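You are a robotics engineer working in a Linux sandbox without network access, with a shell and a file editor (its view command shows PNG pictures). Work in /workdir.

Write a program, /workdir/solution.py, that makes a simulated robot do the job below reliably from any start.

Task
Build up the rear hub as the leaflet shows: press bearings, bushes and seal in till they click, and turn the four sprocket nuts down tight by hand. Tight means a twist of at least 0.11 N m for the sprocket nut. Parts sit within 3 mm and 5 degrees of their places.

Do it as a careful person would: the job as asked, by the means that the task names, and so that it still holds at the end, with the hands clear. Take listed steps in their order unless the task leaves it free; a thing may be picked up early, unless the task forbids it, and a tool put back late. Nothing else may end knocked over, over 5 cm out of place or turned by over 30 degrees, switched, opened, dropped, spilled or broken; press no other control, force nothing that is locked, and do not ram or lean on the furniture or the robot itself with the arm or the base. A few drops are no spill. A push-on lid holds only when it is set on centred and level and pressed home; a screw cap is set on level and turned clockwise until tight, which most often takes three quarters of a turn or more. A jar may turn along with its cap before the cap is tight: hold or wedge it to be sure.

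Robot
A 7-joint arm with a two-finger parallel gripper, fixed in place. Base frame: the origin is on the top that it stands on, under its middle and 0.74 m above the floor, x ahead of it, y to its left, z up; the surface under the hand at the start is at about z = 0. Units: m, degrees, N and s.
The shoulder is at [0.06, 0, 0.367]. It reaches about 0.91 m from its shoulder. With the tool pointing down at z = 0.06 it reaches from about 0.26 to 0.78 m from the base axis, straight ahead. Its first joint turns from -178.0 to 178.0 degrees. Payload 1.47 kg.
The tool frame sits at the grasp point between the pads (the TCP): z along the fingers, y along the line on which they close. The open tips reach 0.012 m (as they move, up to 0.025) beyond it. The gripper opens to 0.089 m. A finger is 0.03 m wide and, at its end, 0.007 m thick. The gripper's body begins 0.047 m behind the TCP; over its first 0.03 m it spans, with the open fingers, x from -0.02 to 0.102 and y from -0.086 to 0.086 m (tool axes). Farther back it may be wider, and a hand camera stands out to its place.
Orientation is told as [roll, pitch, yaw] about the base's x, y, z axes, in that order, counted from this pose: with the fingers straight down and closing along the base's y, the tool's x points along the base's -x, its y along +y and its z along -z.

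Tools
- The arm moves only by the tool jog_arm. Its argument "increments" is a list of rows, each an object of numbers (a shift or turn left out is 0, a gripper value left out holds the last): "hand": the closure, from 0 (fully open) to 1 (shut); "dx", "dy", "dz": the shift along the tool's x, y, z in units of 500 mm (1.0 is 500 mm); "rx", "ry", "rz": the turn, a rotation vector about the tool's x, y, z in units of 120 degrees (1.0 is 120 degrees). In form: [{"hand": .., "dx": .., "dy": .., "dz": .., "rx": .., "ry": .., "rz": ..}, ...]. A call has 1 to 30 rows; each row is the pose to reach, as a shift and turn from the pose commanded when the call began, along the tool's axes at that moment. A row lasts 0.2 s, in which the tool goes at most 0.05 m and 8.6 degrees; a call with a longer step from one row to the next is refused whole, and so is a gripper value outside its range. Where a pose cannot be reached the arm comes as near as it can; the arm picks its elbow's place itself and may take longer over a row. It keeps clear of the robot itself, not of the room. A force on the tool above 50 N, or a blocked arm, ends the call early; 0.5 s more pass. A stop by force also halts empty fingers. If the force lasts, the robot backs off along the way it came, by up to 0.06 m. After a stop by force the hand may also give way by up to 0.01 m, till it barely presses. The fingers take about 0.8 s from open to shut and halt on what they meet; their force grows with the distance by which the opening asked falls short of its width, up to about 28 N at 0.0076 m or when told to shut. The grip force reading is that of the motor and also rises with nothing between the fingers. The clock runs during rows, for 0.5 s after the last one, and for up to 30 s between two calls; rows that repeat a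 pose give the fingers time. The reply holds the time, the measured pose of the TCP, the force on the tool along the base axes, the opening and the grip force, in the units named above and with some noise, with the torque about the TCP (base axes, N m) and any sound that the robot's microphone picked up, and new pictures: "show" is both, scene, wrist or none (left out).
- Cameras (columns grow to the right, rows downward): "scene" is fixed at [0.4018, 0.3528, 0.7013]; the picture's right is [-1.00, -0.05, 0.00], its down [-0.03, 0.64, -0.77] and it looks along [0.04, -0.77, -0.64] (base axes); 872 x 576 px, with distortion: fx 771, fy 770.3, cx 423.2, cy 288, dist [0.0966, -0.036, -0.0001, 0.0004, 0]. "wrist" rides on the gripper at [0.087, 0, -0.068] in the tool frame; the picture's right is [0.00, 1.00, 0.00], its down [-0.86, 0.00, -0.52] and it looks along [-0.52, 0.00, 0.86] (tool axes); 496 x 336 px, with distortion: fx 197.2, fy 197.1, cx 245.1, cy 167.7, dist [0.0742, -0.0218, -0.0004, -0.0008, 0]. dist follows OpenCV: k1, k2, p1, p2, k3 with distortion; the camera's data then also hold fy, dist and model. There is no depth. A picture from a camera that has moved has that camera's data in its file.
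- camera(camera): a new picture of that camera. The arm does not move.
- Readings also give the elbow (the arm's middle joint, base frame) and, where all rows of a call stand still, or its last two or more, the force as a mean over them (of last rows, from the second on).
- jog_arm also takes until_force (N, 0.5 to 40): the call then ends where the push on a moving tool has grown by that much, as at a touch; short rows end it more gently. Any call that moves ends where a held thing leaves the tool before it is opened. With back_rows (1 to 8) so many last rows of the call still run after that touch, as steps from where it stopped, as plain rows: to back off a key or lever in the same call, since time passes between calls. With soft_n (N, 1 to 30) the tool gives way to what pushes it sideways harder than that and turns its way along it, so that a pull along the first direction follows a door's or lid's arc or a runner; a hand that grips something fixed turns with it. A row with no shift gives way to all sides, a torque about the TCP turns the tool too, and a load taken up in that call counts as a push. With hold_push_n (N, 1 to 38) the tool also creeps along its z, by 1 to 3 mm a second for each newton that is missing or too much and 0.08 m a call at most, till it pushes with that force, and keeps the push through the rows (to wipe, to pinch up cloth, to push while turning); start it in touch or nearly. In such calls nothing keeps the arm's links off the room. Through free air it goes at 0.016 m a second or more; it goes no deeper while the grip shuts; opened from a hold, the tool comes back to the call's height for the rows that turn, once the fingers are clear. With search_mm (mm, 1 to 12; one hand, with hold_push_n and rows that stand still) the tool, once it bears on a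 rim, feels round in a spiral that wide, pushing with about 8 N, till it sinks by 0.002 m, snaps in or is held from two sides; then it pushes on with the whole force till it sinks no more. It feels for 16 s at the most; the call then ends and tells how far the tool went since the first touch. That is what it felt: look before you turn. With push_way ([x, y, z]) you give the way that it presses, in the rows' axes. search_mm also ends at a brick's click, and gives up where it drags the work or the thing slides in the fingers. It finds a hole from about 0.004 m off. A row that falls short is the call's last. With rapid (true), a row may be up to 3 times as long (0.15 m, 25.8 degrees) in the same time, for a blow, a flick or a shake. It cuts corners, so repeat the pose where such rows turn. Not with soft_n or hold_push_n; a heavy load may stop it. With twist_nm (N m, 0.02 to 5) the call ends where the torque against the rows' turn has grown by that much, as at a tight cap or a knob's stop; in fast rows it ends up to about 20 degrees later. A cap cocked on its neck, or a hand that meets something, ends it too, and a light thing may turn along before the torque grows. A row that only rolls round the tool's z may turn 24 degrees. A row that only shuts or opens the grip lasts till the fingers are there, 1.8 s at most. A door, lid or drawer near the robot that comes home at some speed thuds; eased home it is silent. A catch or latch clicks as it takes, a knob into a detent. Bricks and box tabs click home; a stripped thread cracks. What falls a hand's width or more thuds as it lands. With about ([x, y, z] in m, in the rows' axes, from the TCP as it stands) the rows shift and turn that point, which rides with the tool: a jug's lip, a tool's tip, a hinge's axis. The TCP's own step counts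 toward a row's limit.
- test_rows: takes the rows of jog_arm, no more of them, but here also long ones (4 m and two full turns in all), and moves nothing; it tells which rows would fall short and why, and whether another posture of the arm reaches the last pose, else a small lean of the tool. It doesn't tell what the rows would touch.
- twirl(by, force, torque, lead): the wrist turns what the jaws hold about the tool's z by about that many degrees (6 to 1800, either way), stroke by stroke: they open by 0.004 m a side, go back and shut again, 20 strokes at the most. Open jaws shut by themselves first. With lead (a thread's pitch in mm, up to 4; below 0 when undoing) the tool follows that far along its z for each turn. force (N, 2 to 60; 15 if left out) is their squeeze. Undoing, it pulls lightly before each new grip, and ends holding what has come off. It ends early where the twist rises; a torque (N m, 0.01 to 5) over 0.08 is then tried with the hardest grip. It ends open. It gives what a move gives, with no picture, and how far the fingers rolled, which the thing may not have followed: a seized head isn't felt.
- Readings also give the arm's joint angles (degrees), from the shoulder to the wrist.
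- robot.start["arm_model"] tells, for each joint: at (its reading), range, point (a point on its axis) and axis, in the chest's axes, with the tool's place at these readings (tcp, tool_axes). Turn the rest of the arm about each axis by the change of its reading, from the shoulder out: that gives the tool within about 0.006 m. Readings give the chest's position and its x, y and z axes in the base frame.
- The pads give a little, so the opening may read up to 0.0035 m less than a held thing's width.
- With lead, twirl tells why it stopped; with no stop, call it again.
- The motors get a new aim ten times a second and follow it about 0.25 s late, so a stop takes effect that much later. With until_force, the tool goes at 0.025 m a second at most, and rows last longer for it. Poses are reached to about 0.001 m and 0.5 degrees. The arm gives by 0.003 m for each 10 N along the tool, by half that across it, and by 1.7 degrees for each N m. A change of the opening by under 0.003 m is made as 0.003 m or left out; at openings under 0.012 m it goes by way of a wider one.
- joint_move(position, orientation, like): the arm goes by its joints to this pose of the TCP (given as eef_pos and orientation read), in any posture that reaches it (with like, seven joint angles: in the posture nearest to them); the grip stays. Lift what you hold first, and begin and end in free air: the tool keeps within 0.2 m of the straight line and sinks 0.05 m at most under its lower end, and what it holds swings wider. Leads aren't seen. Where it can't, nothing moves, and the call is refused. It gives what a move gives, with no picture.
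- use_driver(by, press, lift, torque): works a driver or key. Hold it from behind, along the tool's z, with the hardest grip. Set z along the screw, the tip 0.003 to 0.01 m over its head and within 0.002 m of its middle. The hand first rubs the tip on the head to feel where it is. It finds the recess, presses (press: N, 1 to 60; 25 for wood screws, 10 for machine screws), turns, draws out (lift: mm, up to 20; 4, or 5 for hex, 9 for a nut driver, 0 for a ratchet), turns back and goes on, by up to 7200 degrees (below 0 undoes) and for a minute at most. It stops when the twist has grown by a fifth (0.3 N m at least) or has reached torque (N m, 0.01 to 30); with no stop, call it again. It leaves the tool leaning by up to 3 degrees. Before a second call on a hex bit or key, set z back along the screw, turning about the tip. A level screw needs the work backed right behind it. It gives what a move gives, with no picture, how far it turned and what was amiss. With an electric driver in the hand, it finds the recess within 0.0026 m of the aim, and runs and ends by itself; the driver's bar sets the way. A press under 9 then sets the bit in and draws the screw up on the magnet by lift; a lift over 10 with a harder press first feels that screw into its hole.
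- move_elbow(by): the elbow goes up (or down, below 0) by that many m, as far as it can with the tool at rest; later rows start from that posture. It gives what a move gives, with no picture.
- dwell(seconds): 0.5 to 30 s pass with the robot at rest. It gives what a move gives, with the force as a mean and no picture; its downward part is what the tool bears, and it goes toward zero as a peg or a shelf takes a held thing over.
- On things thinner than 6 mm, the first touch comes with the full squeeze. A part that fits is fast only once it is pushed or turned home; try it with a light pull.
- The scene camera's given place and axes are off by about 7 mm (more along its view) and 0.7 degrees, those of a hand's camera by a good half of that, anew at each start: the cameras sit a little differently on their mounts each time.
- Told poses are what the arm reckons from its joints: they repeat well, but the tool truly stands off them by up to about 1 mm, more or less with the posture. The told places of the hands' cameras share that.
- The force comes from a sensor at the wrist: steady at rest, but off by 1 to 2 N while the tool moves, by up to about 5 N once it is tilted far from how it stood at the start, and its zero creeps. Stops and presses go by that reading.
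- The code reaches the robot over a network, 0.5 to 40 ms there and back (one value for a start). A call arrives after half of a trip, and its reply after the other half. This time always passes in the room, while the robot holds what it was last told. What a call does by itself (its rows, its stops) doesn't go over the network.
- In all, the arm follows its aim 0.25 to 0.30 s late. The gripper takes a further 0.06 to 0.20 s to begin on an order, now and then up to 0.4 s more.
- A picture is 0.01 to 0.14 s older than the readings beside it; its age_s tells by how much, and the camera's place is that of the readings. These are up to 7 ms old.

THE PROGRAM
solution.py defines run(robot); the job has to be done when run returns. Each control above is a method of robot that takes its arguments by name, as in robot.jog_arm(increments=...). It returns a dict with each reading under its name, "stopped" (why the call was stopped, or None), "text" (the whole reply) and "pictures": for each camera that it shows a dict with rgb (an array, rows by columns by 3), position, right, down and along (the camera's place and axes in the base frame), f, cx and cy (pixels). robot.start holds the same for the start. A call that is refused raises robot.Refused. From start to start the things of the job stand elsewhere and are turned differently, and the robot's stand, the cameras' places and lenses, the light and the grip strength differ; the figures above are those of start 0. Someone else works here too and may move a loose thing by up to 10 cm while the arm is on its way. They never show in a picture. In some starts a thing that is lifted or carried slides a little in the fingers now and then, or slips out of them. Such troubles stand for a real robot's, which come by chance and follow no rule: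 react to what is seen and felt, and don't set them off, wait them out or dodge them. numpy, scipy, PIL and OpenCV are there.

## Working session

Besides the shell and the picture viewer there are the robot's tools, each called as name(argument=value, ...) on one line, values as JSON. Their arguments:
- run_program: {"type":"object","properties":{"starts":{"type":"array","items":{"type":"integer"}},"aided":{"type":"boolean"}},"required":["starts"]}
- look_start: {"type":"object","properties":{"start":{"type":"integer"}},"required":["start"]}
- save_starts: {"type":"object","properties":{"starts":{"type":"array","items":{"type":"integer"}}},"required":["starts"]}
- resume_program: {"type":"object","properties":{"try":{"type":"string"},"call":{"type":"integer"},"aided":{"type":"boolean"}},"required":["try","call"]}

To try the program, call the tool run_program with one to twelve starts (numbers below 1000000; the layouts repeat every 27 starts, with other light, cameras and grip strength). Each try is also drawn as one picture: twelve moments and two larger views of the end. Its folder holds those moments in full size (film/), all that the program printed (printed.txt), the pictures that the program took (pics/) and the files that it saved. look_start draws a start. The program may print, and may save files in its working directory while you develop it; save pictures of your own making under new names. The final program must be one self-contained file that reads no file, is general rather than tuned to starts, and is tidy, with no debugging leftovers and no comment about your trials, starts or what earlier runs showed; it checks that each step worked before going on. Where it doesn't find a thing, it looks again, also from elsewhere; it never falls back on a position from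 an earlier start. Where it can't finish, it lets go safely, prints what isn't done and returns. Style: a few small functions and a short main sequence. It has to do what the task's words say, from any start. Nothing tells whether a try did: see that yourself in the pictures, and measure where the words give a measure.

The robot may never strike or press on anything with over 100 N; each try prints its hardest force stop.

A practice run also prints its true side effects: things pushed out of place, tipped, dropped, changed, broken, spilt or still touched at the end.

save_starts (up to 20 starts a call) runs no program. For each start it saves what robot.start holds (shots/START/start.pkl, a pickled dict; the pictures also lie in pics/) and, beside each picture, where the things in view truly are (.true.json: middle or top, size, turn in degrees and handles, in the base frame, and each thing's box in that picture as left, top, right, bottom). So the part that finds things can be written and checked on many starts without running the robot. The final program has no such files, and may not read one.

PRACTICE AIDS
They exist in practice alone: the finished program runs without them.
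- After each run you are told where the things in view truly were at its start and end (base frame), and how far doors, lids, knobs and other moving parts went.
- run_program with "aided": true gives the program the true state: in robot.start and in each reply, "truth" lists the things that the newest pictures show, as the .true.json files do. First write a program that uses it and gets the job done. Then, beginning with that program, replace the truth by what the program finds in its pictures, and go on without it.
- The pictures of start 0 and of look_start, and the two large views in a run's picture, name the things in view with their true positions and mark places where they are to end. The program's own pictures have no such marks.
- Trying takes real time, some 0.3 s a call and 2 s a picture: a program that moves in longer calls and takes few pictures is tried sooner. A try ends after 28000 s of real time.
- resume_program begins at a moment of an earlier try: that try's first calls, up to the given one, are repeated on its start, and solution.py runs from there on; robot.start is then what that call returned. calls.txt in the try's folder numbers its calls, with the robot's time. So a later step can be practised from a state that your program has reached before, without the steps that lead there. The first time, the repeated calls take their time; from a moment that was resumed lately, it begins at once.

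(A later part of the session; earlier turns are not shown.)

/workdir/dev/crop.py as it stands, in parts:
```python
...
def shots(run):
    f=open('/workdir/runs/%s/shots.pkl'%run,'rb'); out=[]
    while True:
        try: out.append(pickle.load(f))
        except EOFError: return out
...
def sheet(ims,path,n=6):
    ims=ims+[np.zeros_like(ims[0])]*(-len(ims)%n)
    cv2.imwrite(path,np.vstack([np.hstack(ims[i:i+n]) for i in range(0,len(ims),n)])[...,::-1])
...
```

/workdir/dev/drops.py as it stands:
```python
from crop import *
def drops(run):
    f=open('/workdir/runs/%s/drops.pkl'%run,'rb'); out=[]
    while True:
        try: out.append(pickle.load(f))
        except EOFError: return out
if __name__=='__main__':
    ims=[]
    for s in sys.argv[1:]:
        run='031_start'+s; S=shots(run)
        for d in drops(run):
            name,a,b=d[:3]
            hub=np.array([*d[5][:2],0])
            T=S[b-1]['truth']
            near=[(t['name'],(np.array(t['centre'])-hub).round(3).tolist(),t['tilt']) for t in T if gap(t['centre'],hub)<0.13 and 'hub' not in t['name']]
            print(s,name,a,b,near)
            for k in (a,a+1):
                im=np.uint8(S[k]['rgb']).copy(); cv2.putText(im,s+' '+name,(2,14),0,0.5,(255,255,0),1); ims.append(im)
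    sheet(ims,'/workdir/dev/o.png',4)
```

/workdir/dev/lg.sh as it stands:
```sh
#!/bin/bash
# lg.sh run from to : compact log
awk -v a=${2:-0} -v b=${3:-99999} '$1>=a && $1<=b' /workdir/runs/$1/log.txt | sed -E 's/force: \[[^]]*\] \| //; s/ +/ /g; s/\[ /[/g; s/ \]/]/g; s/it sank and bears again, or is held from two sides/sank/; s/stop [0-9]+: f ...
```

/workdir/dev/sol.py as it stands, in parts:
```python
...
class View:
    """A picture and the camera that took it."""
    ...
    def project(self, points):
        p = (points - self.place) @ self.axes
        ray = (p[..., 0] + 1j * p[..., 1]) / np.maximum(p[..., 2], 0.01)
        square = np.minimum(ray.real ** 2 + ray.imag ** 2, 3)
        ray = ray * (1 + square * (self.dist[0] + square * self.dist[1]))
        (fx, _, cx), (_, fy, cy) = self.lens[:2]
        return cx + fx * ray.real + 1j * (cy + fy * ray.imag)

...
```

```bash
cd /workdir; for s in 59; do W=170 dev/lg.sh 032_start$s 60 330 | grep -v -E '^ *[0-9.]+ +(sprocket nut|drive bush|dust|blue|orange|axle)'; done; for s in 61 68; do echo; echo $s; W=170 dev/lg.sh 032_start$s 60 900 | grep -E 'fallen|retrieve|closed|AGAIN|stood|TEST'; done
```

```text
 63.6 TEST DROP [0.5474 0.1266 0.1695]
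 65.8 AGAIN test drop
 67.1 shut 0.0 21.5
 77.7 spacer tube [0.0515 -0.1341 0.011] tilt 90 to -170 score 0.71
 84.2 confirm rear hub 0.7028 [-0.3591 -0.0881 0.0764] yaw -1.4418 [true ar hub off [0.6 -0.5 -56.] tilt 0 yaw -2.0]
 90.6 touch off 0.0 F
 105.3 refit 2 spacer tube [-0.0287 -0.1179 0.011] tilt 90 to 170 score 0.65 [-80.3 16.2 0.] [true et nut off [-317.7 -25.9 -13.] tilt 0 yaw -170.0]
 105.3 grasp [-0.009 -0. 0.0226] facing 26.9768 tilt -25.0 0.063 5
 112.1 refused it found no way there; nothing moved [0.0386 -0.1991 0.25] [-79.7106 -41.2787 -0.457 163.993 -15.4382 71.7188 140.2815]
 112.1 refused it found no way there; nothing moved [0.0386 -0.1991 0.32] [-78.8088 -45.7655 -0.2305 154.7105 -14.2979 85.2611 137.5891]
 116.5 posture [-115.2918 3.507 -0.5011 164.3232 -10.9522 36.8203 -5.605] [-103.5 3.8 -11.8 164.2 -9.6 36.8 -6.5] None
 116.5 refit 1 spacer tube [-0.079 -0.1234 0.011] tilt 90 to 174 score 0.83 [-50.3 -5.5 0.] [true et nut off [-368. -31.4 -13.] tilt 0 yaw -170.0]
 116.5 grasp [0. 0. 0.0196] facing 42.1599 tilt -30.0 0.063 5
 123.5 refit 1 spacer tube [-0.1088 -0.1203 0.025] tilt 0 to 0 score 0.56 [-29.8 3.1 14.] [true et nut off [-397.8 -28.3 1.] tilt 0 yaw -170.0]
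 123.5 grasp [-0.006 0. 0.022] facing 60.0 tilt -30.0 0.035 -30
 134.0 refit 1 None None [true et nut off [-397.8 -28.3 1.] tilt 0 yaw -170.0]
 134.0 AGAIN the spacer tube is not where it was
 152.2 confirm rear hub 0.7027 [0.2128 -0.1713 0.0124] yaw -1.4293 [true ar hub off [0.8 -0.7 -56.] tilt 0 yaw -2.0]
 158.6 touch off -0.1 F
 177.3 spacer tube [0.5086 0.1804 0.043] tilt 0 to 0 score 0.27
 177.3 spacer tube [0.0495 -0.1343 0.011] tilt 90 to 11 score 0.73
 177.3 grasp [0.009 -0. 0.028] facing -90.0 tilt 10.0 0.035 10
 200.5 refit 1 None None [true r tube off [-39.4 28.4 -55.] tilt 63 yaw -175.0]
 200.5 AGAIN the spacer tube is not where it was
 213.7 spacer tube [0.0493 -0.1343 0.011] tilt 90 to 12 score 0.74
 220.1 confirm rear hub 0.7063 [-0.1043 0.007 -0.0436] yaw -1.473 [true ar hub off [0.7 -0.7 -56.] tilt 0 yaw -2.0]
 226.7 touch off 0.0 F
 241.3 refit 2 spacer tube [-0.031 -0.116 0.011] tilt 90 to -20 score 0.65 [-80.3 18.3 0.] [true et nut off [-320. -24. -13.] tilt 0 yaw -170.0]
 241.3 AGAIN the fingers cannot get at the part
 249.0 refused it found no way there; nothing moved [0.0357 -0.2 0.25] [-80.7605 -40.8898 -0.4611 163.7642 -15.3193 71.5395 140.2329]
 249.0 refused it found no way there; nothing moved [0.0357 -0.2 0.32] [-79.8665 -45.4104 -0.239 154.5097 -14.1804 85.0907 137.5577]
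 260.9 spacer tube [0.0515 -0.1341 0.011] tilt 90 to 10 score 0.69
 266.8 confirm rear hub 0.6998 [0.065 0.028 0.0347] yaw -1.4383 [true ar hub off [0.8 -0.6 -56.] tilt 0 yaw -2.0]
 273.3 touch off 0.1 F
 287.9 refit 2 spacer tube [-0.0287 -0.1159 0.011] tilt 90 to -20 score 0.56 [-80.3 18.3 0.] [true et nut off [-317.7 -23.9 -13.] tilt 0 yaw -170.0]
 287.9 AGAIN the fingers cannot get at the part
 296.1 refused it found no way there; nothing moved [0.0389 -0.1997 0.25] [-79.632 -40.7631 -0.4645 163.7043 -15.4407 71.7755 140.3117]
 296.1 refused it found no way there; nothing moved [0.0389 -0.1997 0.32] [-78.7339 -45.3019 -0.2403 154.4647 -14.3033 85.3254 137.6129]
 316.1 confirm rear hub 0.6988 [-0.0501 -0.0098 0.0213] yaw -1.417 [true ar hub off [0.7 -0.7 -56.] tilt 0 yaw -2.0]
 323.4 touch off 0.0 F

61
 65.6 TEST DROP [0.4241 -0.3893 0.1646]
 67.8 AGAIN test drop
 142.5 fallen spacer tube [0.4472 -0.3844 0.0955] tilt 114 to -169 score 0.86 [true r tube off [0.2 -0.4 -0.5] tilt 66 yaw -146.0]
 142.5 retrieve [-0.009 0. 0.028] tool [0. 0. -1.] 0.035 60
 157.8 closed short 0.0006 w 0.0215 27.5 [-0.1, 0.2, 0.3]
 166.4 stood down spacer tube [0.2063 -0.3753 0.043] tilt 0 to 0 score 1.00 short 0.0009 w 0.0215
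 181.7 closed short 0.0003 w 0.0215 27.6 [0.1, -0.2, 0.3]
 211.8 closed short 0.0002 w 0.0 22.5 [0.1, -0.3, 0.0]
 214.5 AGAIN the fingers missed the orange bearing
 240.3 closed short 0.0009 w 0.0396 27.5 [-0.2, -0.2, 0.5]
 244.2 TEST DROP [0.3684 -0.3312 0.1617]
 246.3 AGAIN test drop
 308.1 fallen orange bearing [0.3688 -0.3306 0.098] tilt 9 to 137 score 0.29 [true earing off [0.8 -1.6 -1.] tilt 6 yaw -26.0]
 308.1 AGAIN no orange bearing is in sight
 373.4 fallen orange bearing [0.3683 -0.3306 0.0983] tilt 8 to 127 score 0.30 [true earing off [0.3 -1.6 -0.8] tilt 6 yaw -26.0]
 373.4 AGAIN no orange bearing is in sight
 438.3 fallen orange bearing [0.3682 -0.3299 0.0973] tilt 7 to 126 score 0.30 [true earing off [0.2 -0.9 -1.7] tilt 6 yaw -26.0]
 438.3 AGAIN no orange bearing is in sight
 501.3 fallen orange bearing [0.3682 -0.3303 0.098] tilt 10 to 119 score 0.30 [true earing off [0.2 -1.3 -1.] tilt 6 yaw -26.0]
 501.3 AGAIN no orange bearing is in sight
 563.9 fallen orange bearing [0.3681 -0.3303 0.0979] tilt 9 to 126 score 0.29 [true earing off [0.1 -1.3 -1.1] tilt 6 yaw -26.0]
 563.9 AGAIN no orange bearing is in sight
 624.5 fallen orange bearing [0.3685 -0.3306 0.0985] tilt 13 to 103 score 0.30 [true earing off [0.5 -1.6 -0.5] tilt 6 yaw -26.0]
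 624.5 AGAIN no orange bearing is in sight

68
 99.4 closed short 0.0073 w 0.0607 0.3 [0.2, -0.2, 1.0]
 101.7 AGAIN the fingers missed the blue bearing
 129.4 closed short 0.0003 w 0.046 27.3 [-0.2, -0.7, 0.0]
 133.4 TEST DROP [0.5184 0.03 0.1935]
 135.5 AGAIN test drop
 194.4 fallen blue bearing [0.5176 0.0297 0.1241] tilt 3 to -59 score 0.32 [true earing off [-0.4 -0.3 0.1] tilt 0 yaw 5.0]
 194.4 AGAIN no blue bearing is in sight
 258.6 fallen blue bearing [0.5172 0.0297 0.1237] tilt 3 to -45 score 0.32 [true earing off [-0.8 -0.3 -0.3] tilt 0 yaw 5.0]
 258.6 AGAIN no blue bearing is in sight
 324.1 fallen blue bearing [0.5175 0.0301 0.1239] tilt 5 to -41 score 0.32 [true earing off [-0.5 0.1 -0.1] tilt 0 yaw 5.0]
 324.1 AGAIN no blue bearing is in sight
 390.7 fallen blue bearing [0.5176 0.0293 0.1233] tilt 3 to -51 score 0.31 [true earing off [-0.4 -0.7 -0.7] tilt 0 yaw 5.0]
 390.7 AGAIN no blue bearing is in sight
 456.4 fallen blue bearing [0.5176 0.0293 0.1236] tilt 3 to -39 score 0.32 [true earing off [-0.4 -0.7 -0.4] tilt 0 yaw 5.0]
 456.4 AGAIN no blue bearing is in sight
 523.1 fallen blue bearing [0.5176 0.0297 0.124] tilt 2 to -72 score 0.32 [true earing off [-0.4 -0.3 -0.] tilt 0 yaw 5.0]
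 523.1 AGAIN no blue bearing is in sight
```

```bash
cd /workdir/dev; python - <<'EOF'
from crop import *
S=shots('032_start59'); ims=[]
for i,s in enumerate(S):
    if 67<s['time']<117 :
        v=View(s); im=np.uint8(s['rgb']).copy(); u=v.project(np.array([0.0515,-0.1341,0.011]))
        if 0<u.real<496 and 0<u.imag<336:
            cv2.circle(im,(int(u.real),int(u.imag)),14,(255,0,255)); cv2.putText(im,'%.0f'%s['time'],(2,14),0,.5,(255,255,0)); ims.append(im)
sheet(ims[:6],'o.png',3)
EOF
cd ..; for s in 70 74 79; do echo; echo $s; W=190 dev/lg.sh 032_start$s 80 360 | grep -v -E '^ *[0-9.]+ +(sprocket nut|drive bush|dust|spacer|orange|axle)' | head -50; done
```

```text
70
 81.1 mounted carrier [0.1802 -1.1929 -2.3] force: [-0.2, 0.0, -5.7]
 92.9 touch off -1.3751 F
 103.0 touch off -1.2751 F
 104.0 == 7 blue bearing call 88
 104.0 grasp [0. 0. 0.02] facing 0.0 tilt 0.0 0.06 None
 110.3 refit 1 blue bearing [0.5311 -0.4529 0.025] tilt 0 to 0 score 0.38 [-6.5 5.2 0.] [true earing off [2.1 1.1 -0.] tilt 0 yaw -44.0]
 110.3 grasp [0. 0. 0.02] facing -0.0 tilt 0.0 0.06 None
 113.3 refit 1 blue bearing [0.5303 -0.4536 0.025] tilt 0 to 0 score 0.38 [-0.8 -0.6 0.] [true earing off [1.3 0.4 -0.] tilt 0 yaw -44.0]
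 113.3 refit 2 blue bearing [0.5304 -0.4536 0.025] tilt 0 to 0 score 0.37 [0. -0.1 0.] [true earing off [1.4 0.4 -0.] tilt 0 yaw -44.0]
 118.9 closed short 0.0002 w 0.0456 27.6 [-0.1, -0.3, 0.1]
 123.0 TEST DROP [0.5384 -0.2523 0.1944]
 125.2 AGAIN test drop
 126.7 shut 0.0 20.3
 196.4 refused it found no way there; nothing moved [0.4438 -0.2225 0.25] [-30.1194 9.6927 -0.0021 168.1024 -0.0099 -57.8038 -0.0066]
 201.9 fallen blue bearing [0.5459 -0.248 0.1212] tilt 19 to 21 score 0.36 [true earing off [1.9 -1. 0.2] tilt 20 yaw -36.0]
 201.9 retrieve [0.009 -0. 0.0215] tool [-0.4201 -0.046 -0.9063] 0.06 -5
 224.2 closed short 0.0004 w 0.0475 27.4 [0.0, -0.3, 0.6]
 231.1 stood down blue bearing [0.3348 -0.2892 0.025] tilt 0 to 0 score 1.00 short -0.0001 w 0.0471
 233.8 grasp [0. 0. 0.02] facing -0.0 tilt 0.0 0.06 None
 236.6 refit 1 blue bearing [0.3344 -0.2876 0.025] tilt 0 to 0 score 0.38 [-0.5 1.6 0.] [true earing off [1.4 -0.6 -0.] tilt 0 yaw -89.0]
 239.5 closed short 0.0183 w 0.0604 0.1 [0.1, -0.3, 0.7]
 241.4 AGAIN the fingers missed the blue bearing
 252.8 blue bearing [0.333 -0.2967 0.025] tilt 0 to 0 score 0.25
 252.8 grasp [0. 0. 0.02] facing -30.0 tilt 0.0 0.06 None
 269.9 refit 1 blue bearing [0.3353 -0.286 0.025] tilt 0 to 0 score 0.36 [2.3 10.7 0.] [true earing off [2.3 1. -0.] tilt 0 yaw -89.0]
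 269.9 grasp [0. 0. 0.02] facing -30.0 tilt 0.0 0.06 None
 273.3 refit 1 blue bearing [0.3348 -0.2875 0.025] tilt 0 to 0 score 0.40 [-0.6 -1.6 0.] [true earing off [1.8 -0.5 -0.] tilt 0 yaw -89.0]
 273.3 refit 2 blue bearing [0.3348 -0.2876 0.025] tilt 0 to 0 score 0.39 [0. -0.1 0.] [true earing off [1.8 -0.6 -0.] tilt 0 yaw -89.0]
 278.5 closed short 0.0007 w 0.0467 27.5 [-0.5, -0.3, 0.4]
 282.6 confirm rear hub 0.5024 [-0.9234 -4.0063 -0.0278] yaw 37.3634 [true ar hub off [-2. -6.2 -56.] tilt 0 yaw -138.0]
 289.0 lowered blue bearing sunk 2.2679 force: [-0.1, -0.4, -0.5]
 290.2 on, short 1.7321 F
 300.7 searched, short -2.0679 [-1.7 2.5] went: [-0.0019, 0.0026, -0.0037] | stop 2: sank
 300.7 AGAIN the blue bearing does not go in
 308.0 stood down blue bearing [0.3448 -0.3004 0.025] tilt 0 to -180 score 1.00 short 0.0237 w 0.0467
 310.7 grasp [0. 0. 0.02] facing -30.0 tilt 0.0 0.06 None
 314.1 refit 1 None None [true earing off [0.8 -1.4 -11.] tilt 34 yaw -55.0]
 314.1 AGAIN the blue bearing is not where it was

74
 85.6 touch off -1.1751 F
 86.5 == 9 sprocket call 48
 88.9 confirm rear hub 0.5513 [1.4421 -0.4635 0.2317] yaw 3.8835 [true ar hub off [1.6 -1. -56.] tilt 0 yaw -86.0]
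 93.3 confirm gold 0.9173 [0.0829 -0.4477 -0.048] yaw -0.0792 [true rocket off [0.3 -0.5 -35.] tilt 0 yaw 0.0]
 97.9 closed short 0.0008 w 0.0496 27.9 [-0.9, 0.4, 0.3]
 99.4 share 0.5558
 101.7 TEST DROP [0.448 0.0717 0.1807]
 103.7 AGAIN test drop
 105.2 shut 0.0 22.9
 116.9 fallen sprocket [0.385 0.0733 0.0683] tilt 49 to -166 score 0.37 [true rocket off [-1. 0.3 -6.7] tilt 47 yaw 3.0]
 135.6 fallen sprocket [0.3856 0.0736 0.073] tilt 48 to -166 score 0.40 [true rocket off [-0.4 0.6 -2.] tilt 47 yaw 3.0]
 135.6 edges sprocket [0.3861 0.0726 0.0745] tilt 46 to -167 score 0.58 yaw 6.0 [true rocket off [0.1 -0.4 -0.5] tilt 47 yaw 3.0]
 135.6 retrieve [-0. 0.0505 0.0121] tool [0.0949 0.1032 -0.9901] 0.062 -40
 149.3 closed short 0.0007 w 0.0517 27.0 [-2.0, -0.8, 0.1]
 153.3 posture [-28.1697 14.0237 3.1311 126.3414 43.039 61.8831 43.8352] [9.8 -6.4 -2.8 147. 10.6 43. 25.5] the held thing left the tool; the commanded pose is now the measured one
 153.3 lost load 0.0 11.5 [0.4137 0.0649 0.199] _force: 11.5
 153.3 AGAIN the part slipped in the fingers
 154.2 shut 0.0 23.2
 164.5 fallen sprocket [0.4494 -0.0458 0.0476] tilt 26 to -99 score 0.20 [true rocket off [-1.6 -0.8 -3.4] tilt 24 yaw -4.0]
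 179.7 fallen sprocket [0.4611 -0.0538 0.07] tilt 67 to -31 score 0.08 [true rocket off [10.1 -8.8 19.] tilt 24 yaw -4.0]
 179.7 edges sprocket [0.4569 -0.0565 0.0693] tilt 58 to -32 score 0.23 yaw 10.5 [true rocket off [5.9 -11.5 18.3] tilt 24 yaw -4.0]
 179.7 AGAIN the sprocket is not in sight
 188.4 posture [11.9369 0.918 -0.0006 122.4116 -0.0058 56.6632 0.0109] [26.4 0.9 -14.6 122.4 0.4 56.7 -0.5] None
 196.5 fallen sprocket [0.452 -0.0444 0.0498] tilt 22 to -102 score 0.24 [true rocket off [1. 0.6 -1.2] tilt 24 yaw -4.0]
 215.4 fallen sprocket [0.4285 -0.0249 0.01] tilt 73 to -18 score 0.10 [true rocket off [-22.5 20.1 -41.] tilt 24 yaw -4.0]
 215.4 edges sprocket [0.431 -0.0259 0.011] tilt 72 to -20 score 0.10 yaw 11.0 [true rocket off [-20. 19.1 -40.] tilt 24 yaw -4.0]
 215.4 AGAIN the sprocket is not in sight
 224.1 posture [11.9369 0.918 -0.0006 122.4116 -0.0058 56.6632 0.0109] [-8.3 0.9 20.4 122.5 -0.5 56.5 0.5] None
 232.2 fallen sprocket [0.4506 -0.0456 0.0459] tilt 24 to -95 score 0.22 [true rocket off [-0.4 -0.6 -5.1] tilt 24 yaw -4.0]
 247.3 fallen sprocket [0.4309 -0.0243 0.007] tilt 71 to -21 score 0.09 [true rocket off [-20.1 20.7 -44.] tilt 24 yaw -4.0]
 247.3 edges sprocket [0.4301 -0.024 0.0115] tilt 75 to -20 score 0.10 yaw 12.0 [true rocket off [-20.9 21. -39.5] tilt 24 yaw -4.0]
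 247.3 AGAIN the sprocket is not in sight
 256.0 posture [11.9369 0.918 -0.0006 122.4116 -0.0058 56.6632 0.0109] [26.1 1.1 -14.2 122.1 0. 57. 0.1] None
 264.1 fallen sprocket [0.4512 -0.0446 0.0488] tilt 27 to -99 score 0.20 [true rocket off [0.2 0.4 -2.2] tilt 24 yaw -4.0]
 282.3 fallen sprocket [0.4273 -0.0243 0.0081] tilt 72 to -18 score 0.12 [true rocket off [-23.7 20.7 -42.9] tilt 24 yaw -4.0]
 282.3 edges sprocket [0.4313 -0.0256 0.0106] tilt 72 to -20 score 0.10 yaw 11.0 [true rocket off [-19.7 19.4 -40.4] tilt 24 yaw -4.0]
 282.3 AGAIN the sprocket is not in sight
 291.8 posture [11.9369 0.918 -0.0006 122.4116 -0.0058 56.6632 0.0109] [-12.3 1.2 24.4 122.1 -0.4 57.1 0.2] None
 299.9 fallen sprocket [0.4514 -0.0449 0.0485] tilt 25 to -96 score 0.22 [true rocket off [0.4 0.1 -2.5] tilt 24 yaw -4.0]
 315.8 fallen sprocket [0.4276 -0.0237 0.0055] tilt 71 to -20 score 0.13 [true rocket off [-23.4 21.3 -45.5] tilt 24 yaw -4.0]
 315.8 edges sprocket [0.4306 -0.025 0.008] tilt 64 to -17 score 0.09 yaw 12.0 [true rocket off [-20.4 20. -43.] tilt 24 yaw -4.0]
 315.8 AGAIN the sprocket is not in sight
 325.1 posture [11.9369 0.918 -0.0006 122.4116 -0.0058 56.6632 0.0109] [27.1 0.7 -15.1 122.7 0. 56.4 0.2] None
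 333.2 fallen sprocket [0.4509 -0.0447 0.0497] tilt 24 to -103 score 0.28 [true rocket off [-0.1 0.3 -1.3] tilt 24 yaw -4.0]
 352.2 fallen sprocket [0.4282 -0.0246 0.0088] tilt 73 to -19 score 0.12 [true rocket off [-22.8 20.4 -42.2] tilt 24 yaw -4.0]
 352.2 edges sprocket [0.4317 -0.0254 0.0108] tilt 72 to -21 score 0.10 yaw 11.0 [true rocket off [-19.3 19.6 -40.2] tilt 24 yaw -4.0]
 352.2 AGAIN the sprocket is not in sight

79
 89.1 touch off -2.2751 force: [-0.5, 0.1, 2.4]
 90.0 == 9 sprocket call 48
 92.7 confirm rear hub 0.5494 [2.3071 1.3477 0.1418] yaw 46.6953 [true ar hub off [2.8 0.3 -56.] tilt 0 yaw 47.0]
 96.5 confirm gold 0.8509 [-0.3291 -0.0117 0.0177] yaw 46.5693 [true rocket off [0.7 -1.2 -35.] tilt 0 yaw 47.0]
 101.3 closed short 0.0005 w 0.05 27.9 [0.9, -2.2, 5.1]
 105.3 share 0.4879
 107.3 TEST DROP [0.1811 0.3542 0.1807]
 109.3 AGAIN test drop
 110.9 shut 0.0 22.5
 119.5 refused it found no way there; nothing moved [0.0968 0.2042 0.256] [120.0368 -42.9465 -0.5482 169.1243 -36.6751 77.1669 132.1044]
 119.5 refused it found no way there; nothing moved [0.0968 0.2042 0.256] [120.0368 -42.9465 -0.5482 169.1243 -36.6751 77.1669 132.1044]
 119.5 refused it found no way there; nothing moved [0.0968 0.2042 0.256] [120.0368 -42.9465 -0.5482 169.1243 -36.6751 77.1669 132.1044]
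 119.5 refused it found no way there; nothing moved [0.0968 0.2042 0.256] [120.0368 -42.9465 -0.5482 169.1243 -36.6751 77.1669 132.1044]
 119.5 refused it found no way there; nothing moved [0.0968 0.2042 0.256] [120.0368 -42.9465 -0.5482 169.1243 -36.6751 77.1669 132.1044]
 120.9 refused it found no way there; nothing moved [0.0968 0.2042 0.32] [121.834 -49.136 0.0252 161.8919 -34.4612 89.1037 125.6821]
 120.9 refused it found no way there; nothing moved [0.0968 0.2042 0.256] [120.0368 -42.9465 -0.5482 169.1243 -36.6751 77.1669 132.1044]
 120.9 refused it found no way there; nothing moved [0.0968 0.2042 0.256] [120.0368 -42.9465 -0.5482 169.1243 -36.6751 77.1669 132.1044]
 120.9 refused it found no way there; nothing moved [0.0968 0.2042 0.256] [120.0368 -42.9465 -0.5482 169.1243 -36.6751 77.1669 132.1044]
 120.9 refused it found no way there; nothing moved [0.0968 0.2042 0.256] [120.0368 -42.9465 -0.5482 169.1243 -36.6751 77.1669 132.1044]
 120.9 refused it found no way there; nothing moved [0.0968 0.2042 0.256] [120.0368 -42.9465 -0.5482 169.1243 -36.6751 77.1669 132.1044]
 120.9 refused it found no way there; nothing moved [0.0968 0.2042 0.32] [121.834 -49.136 0.0252 161.8919 -34.4612 89.1037 125.6821]
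 123.6 refused it found no way there; nothing moved [0.0968 0.2042 0.256] [120.0368 -42.9465 -0.5482 169.1243 -36.6751 77.1669 132.1044]
 124.4 refused it found no way there; nothing moved [0.0968 0.2042 0.256] [120.0368 -42.9465 -0.5482 169.1243 -36.6751 77.1669 132.1044]
 125.3 refused it found no way there; nothing moved [0.0968 0.2042 0.256] [120.0368 -42.9465 -0.5482 169.1243 -36.6751 77.1669 132.1044]
 126.2 refused it found no way there; nothing moved [0.0968 0.2042 0.256] [120.0368 -42.9465 -0.5482 169.1243 -36.6751 77.1669 132.1044]
 127.0 refused it found no way there; nothing moved [0.0968 0.2042 0.256] [120.0368 -42.9465 -0.5482 169.1243 -36.6751 77.1669 132.1044]
 129.2 refused it found no way there; nothing moved [0.0968 0.2042 0.32] [121.834 -49.136 0.0252 161.8919 -34.4612 89.1037 125.6821]
 130.1 refused it found no way there; nothing moved [0.0968 0.2042 0.256] [120.0368 -42.9465 -0.5482 169.1243 -36.6751 77.1669 132.1044]
 130.9 refused it found no way there; nothing moved [0.0968 0.2042 0.256] [120.0368 -42.9465 -0.5482 169.1243 -36.6751 77.1669 132.1044]
 131.8 refused it found no way there; nothing moved [0.0968 0.2042 0.256] [120.0368 -42.9465 -0.5482 169.1243 -36.6751 77.1669 132.1044]
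 132.7 refused it found no way there; nothing moved [0.0968 0.2042 0.256] [120.0368 -42.9465 -0.5482 169.1243 -36.6751 77.1669 132.1044]
 133.5 refused it found no way there; nothing moved [0.0968 0.2042 0.256] [120.0368 -42.9465 -0.5482 169.1243 -36.6751 77.1669 132.1044]
 135.7 refused it found no way there; nothing moved [0.0968 0.2042 0.32] [121.834 -49.136 0.0252 161.8919 -34.4612 89.1037 125.6821]
 135.7 fallen sprocket [0.1823 0.2872 0.0217] tilt 7 to 17 score 0.51 [true rocket off [-1.7 -3.8 -11.3] tilt 9 yaw 52.0]
 148.8 fallen sprocket [0.1828 0.2889 0.0291] tilt 16 to 64 score 0.46 [true rocket off [-1.2 -2.1 -3.9] tilt 9 yaw 52.0]
 148.8 edges sprocket [0.1841 0.2904 0.0326] tilt 9 to 48 score 0.87 yaw -38.0 [true rocket off [0.1 -0.6 -0.4] tilt 9 yaw 52.0]
 148.8 retrieve [-0. 0.0505 0.0201] tool [-0.1043 -0.1173 -0.9876] 0.062 0
 165.5 closed short 0.0006 w 0.0489 27.2 [1.0, 1.2, -0.3]
 172.4 stood down sprocket [0.4177 0.4662 0.021] tilt 0 to -0 score 1.00 short 0.0345 w 0.0475
 177.0 locate gold 0.2749 [-0.0903 -3.5402 26.3255] yaw -11.6745 [true rocket off [-1.4 -5.4 -56.] tilt 17 yaw -13.0]
 180.3 locate gold 0.3272 [18.38 -5.9812 29.6928] yaw -8.3072 [true rocket off [17. -7.8 -56.] tilt 17 yaw -13.0]
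 184.2 locate gold 0.2195 [-7.0336 12.7222 19.7609] yaw -18.2391 [true rocket off [-8.4 10.9 -56.] tilt 17 yaw -13.0]
 189.2 locate gold 0.2606 [7.0955 10.5785 24.3931] yaw -13.6069 [true rocket off [5.8 8.7 -56.] tilt 17 yaw -13.0]
 194.4 confirm rear hub 0.5731 [0.1089 0.2249 0.3027] yaw 46.998 [true ar hub off [2.9 0.5 -56.] tilt 0 yaw 47.0]
 198.0 confirm gold 0.183 [-1.8628 6.4887 3.1422] yaw -34.8578 [true rocket off [-3.2 4.7 -56.] tilt 17 yaw -13.0]
 199.9 locate gold 0.2177 [-0.5015 -4.7217 26.2892] yaw -11.7108 [true rocket off [-1.8 -6.6 -56.] tilt 17 yaw -13.0]
 203.2 locate gold 0.2984 [19.447 -7.1271 30.6596] yaw -7.3404 [true rocket off [18.1 -9. -56.] tilt 17 yaw -13.0]
 207.2 locate gold 0.2496 [-6.8078 13.2943 22.1951] yaw -15.8049 [true rocket off [-8.2 11.5 -56.] tilt 17 yaw -13.0]
 213.0 locate gold 0.3175 [8.1791 11.272 23.9414] yaw -14.0586 [true rocket off [6.8 9.4 -56.] tilt 17 yaw -13.0]
 213.0 AGAIN the sprocket is not where it was
```

View /workdir/dev/o.png

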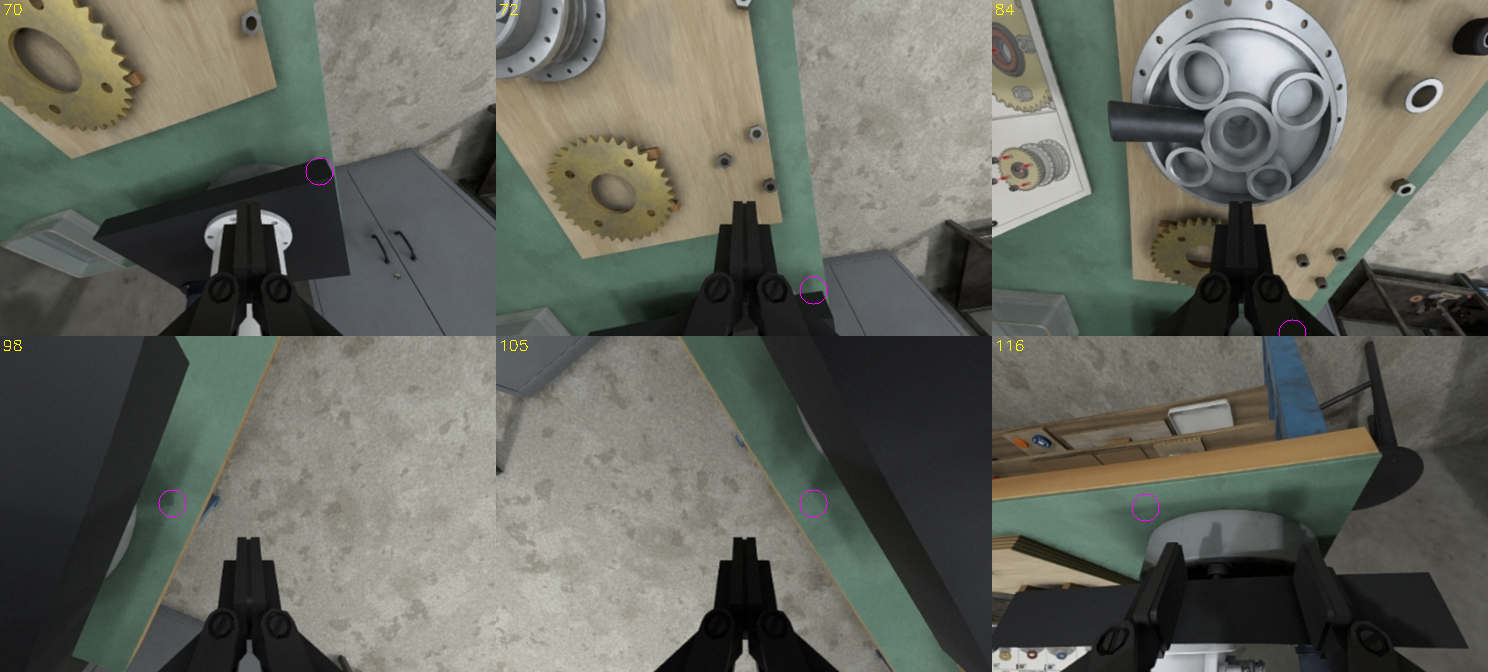

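```bash
cd /workdir; W=130 dev/lg.sh 032_start70 20 200 | grep -E '^ *[0-9.]+ +(sprocket nut|drive bush|dust|spacer|orange|axle|blue)' | awk '{t=$1; n[t]=n[t]" "$2$3"("$NF")"} END{for(t in n) print t,n[t]}' | sort -n; W=170 dev/lg.sh 032_start79 213 330 | grep -v refused | head -30; cd dev;  python - <<'EOF'
from t_free import *
S=shots('032_start74'); ims=[]
for i,s in enumerate(S):
    if 154<s['time']<180.5 :
        v=View(s); im=np.uint8(s['rgb']).copy(); cv2.putText(im,'%.0f'%s['time'],(2,14),0,.5,(255,255,0)); ims.append(im)
S=shots('032_start70')
for i,s in enumerate(S):
    if 126<s['time']<200 :
        v=View(s); im=np.uint8(s['rgb']).copy(); u=v.project(np.array([0.33,-0.328,0.03]))
        if 40<u.real<456 and 40<u.imag<296 and len(ims)<12:
            cv2.circle(im,(int(u.real),int(u.imag)),20,(255,0,255)); cv2.putText(im,'%.0f'%s['time'],(2,14),0,.5,(255,255,0)); ims.append(im)
sheet(ims,'o.png',4)
EOF
```

```text
46.4  bluebearing(0.28) dustseal(0.35) axlecollar(0.54) axlecollar(0.74) axlecollar(0.62) sprocketnut(0.65) sprocketnut(0.61) sprocketnut(0.57) axlecollar(0.43) axlecollar(0.48) axlecollar(1.39) sprocketnut(0.55) spacertube(0.59) sprocketnut(0.88) axlecollar(0.24) axlecollar(0.89)
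136.5  dustseal(0.36) axlecollar(0.93) axlecollar(0.39) spacertube(0.70) axlecollar(0.86) axlecollar(0.91) axlecollar(1.36) axlecollar(0.38) axlecollar(0.75) sprocketnut(0.47) sprocketnut(0.43) sprocketnut(0.42)
170.1  axlecollar(0.83) axlecollar(0.81) axlecollar(0.58) axlecollar(0.76) axlecollar(0.56) axlecollar(0.49) axlecollar(0.34) axlecollar(0.41) sprocketnut(0.36) sprocketnut(0.53) sprocketnut(0.52) sprocketnut(0.57) axlecollar(0.28)
 213.0 locate gold 0.3175 [8.1791 11.272 23.9414] yaw -14.0586 [true rocket off [6.8 9.4 -56.] tilt 17 yaw -13.0]
 213.0 AGAIN the sprocket is not where it was
 227.2 fallen sprocket [0.4188 0.4673 0.0506] tilt 17 to 37 score 0.52 [true rocket off [-0.2 -0.7 -5.4] tilt 17 yaw -13.0]
 243.0 fallen sprocket [0.4195 0.4659 0.0512] tilt 25 to 20 score 0.44 [true rocket off [0.5 -2.1 -4.8] tilt 17 yaw -13.0]
 243.0 edges sprocket [0.4195 0.4667 0.0557] tilt 17 to 33 score 0.74 yaw -11.5 [true rocket off [0.5 -1.3 -0.3] tilt 17 yaw -13.0]
 243.0 retrieve [-0. -0.0505 0.0204] tool [-0.2492 -0.1633 -0.9546] 0.062 0
 257.5 closed short 0.0003 w 0.05 28.0 [0.3, 0.3, 0.3]
 265.5 posture [52.5047 52.908 0.0002 82.2536 -0.0032 44.835 -89.9855] [51.9 52.8 0.7 81. -0.7 46.5 -89.7] the held thing left the tool; the commanded pose is now the mea
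 265.5 lost load 0.0003 2.6 [0.4509 0.508 0.0744] 0.0003
 265.5 AGAIN the part slipped in the fingers
 266.5 shut 0.0 22.5
 279.2 fallen sprocket [0.4253 0.4751 0.0223] tilt 6 to 155 score 0.45 [true rocket off [0.3 0.1 -7.7] tilt 7 yaw 149.0]
 298.9 fallen sprocket [0.4244 0.4751 0.0247] tilt 12 to 165 score 0.45 [true rocket off [-0.6 0.1 -5.3] tilt 7 yaw 149.0]
 298.9 edges sprocket [0.4257 0.4736 0.0292] tilt 7 to 151 score 0.88 yaw -31.0 [true rocket off [0.7 -1.4 -0.8] tilt 7 yaw 149.0]
 298.9 retrieve [-0. -0.0505 0.0204] tool [0.1001 -0.0566 -0.9934] 0.062 0
 317.3 closed short 0.0008 w 0.0491 27.8 [-0.8, -0.6, 1.3]
 327.1 posture [52.488 53.0096 0.0002 82.1913 -0.0032 44.7959 -90.0022] [52.5 53. 0.2 80.5 -0.5 47.4 -89.6] the held thing left the tool; the commanded pose is now the me
 327.1 lost load 0.0224 2.1 [0.449 0.5074 0.0738] 0.0224
 327.1 AGAIN the part slipped in the fingers
 328.1 shut 0.0 20.3
```

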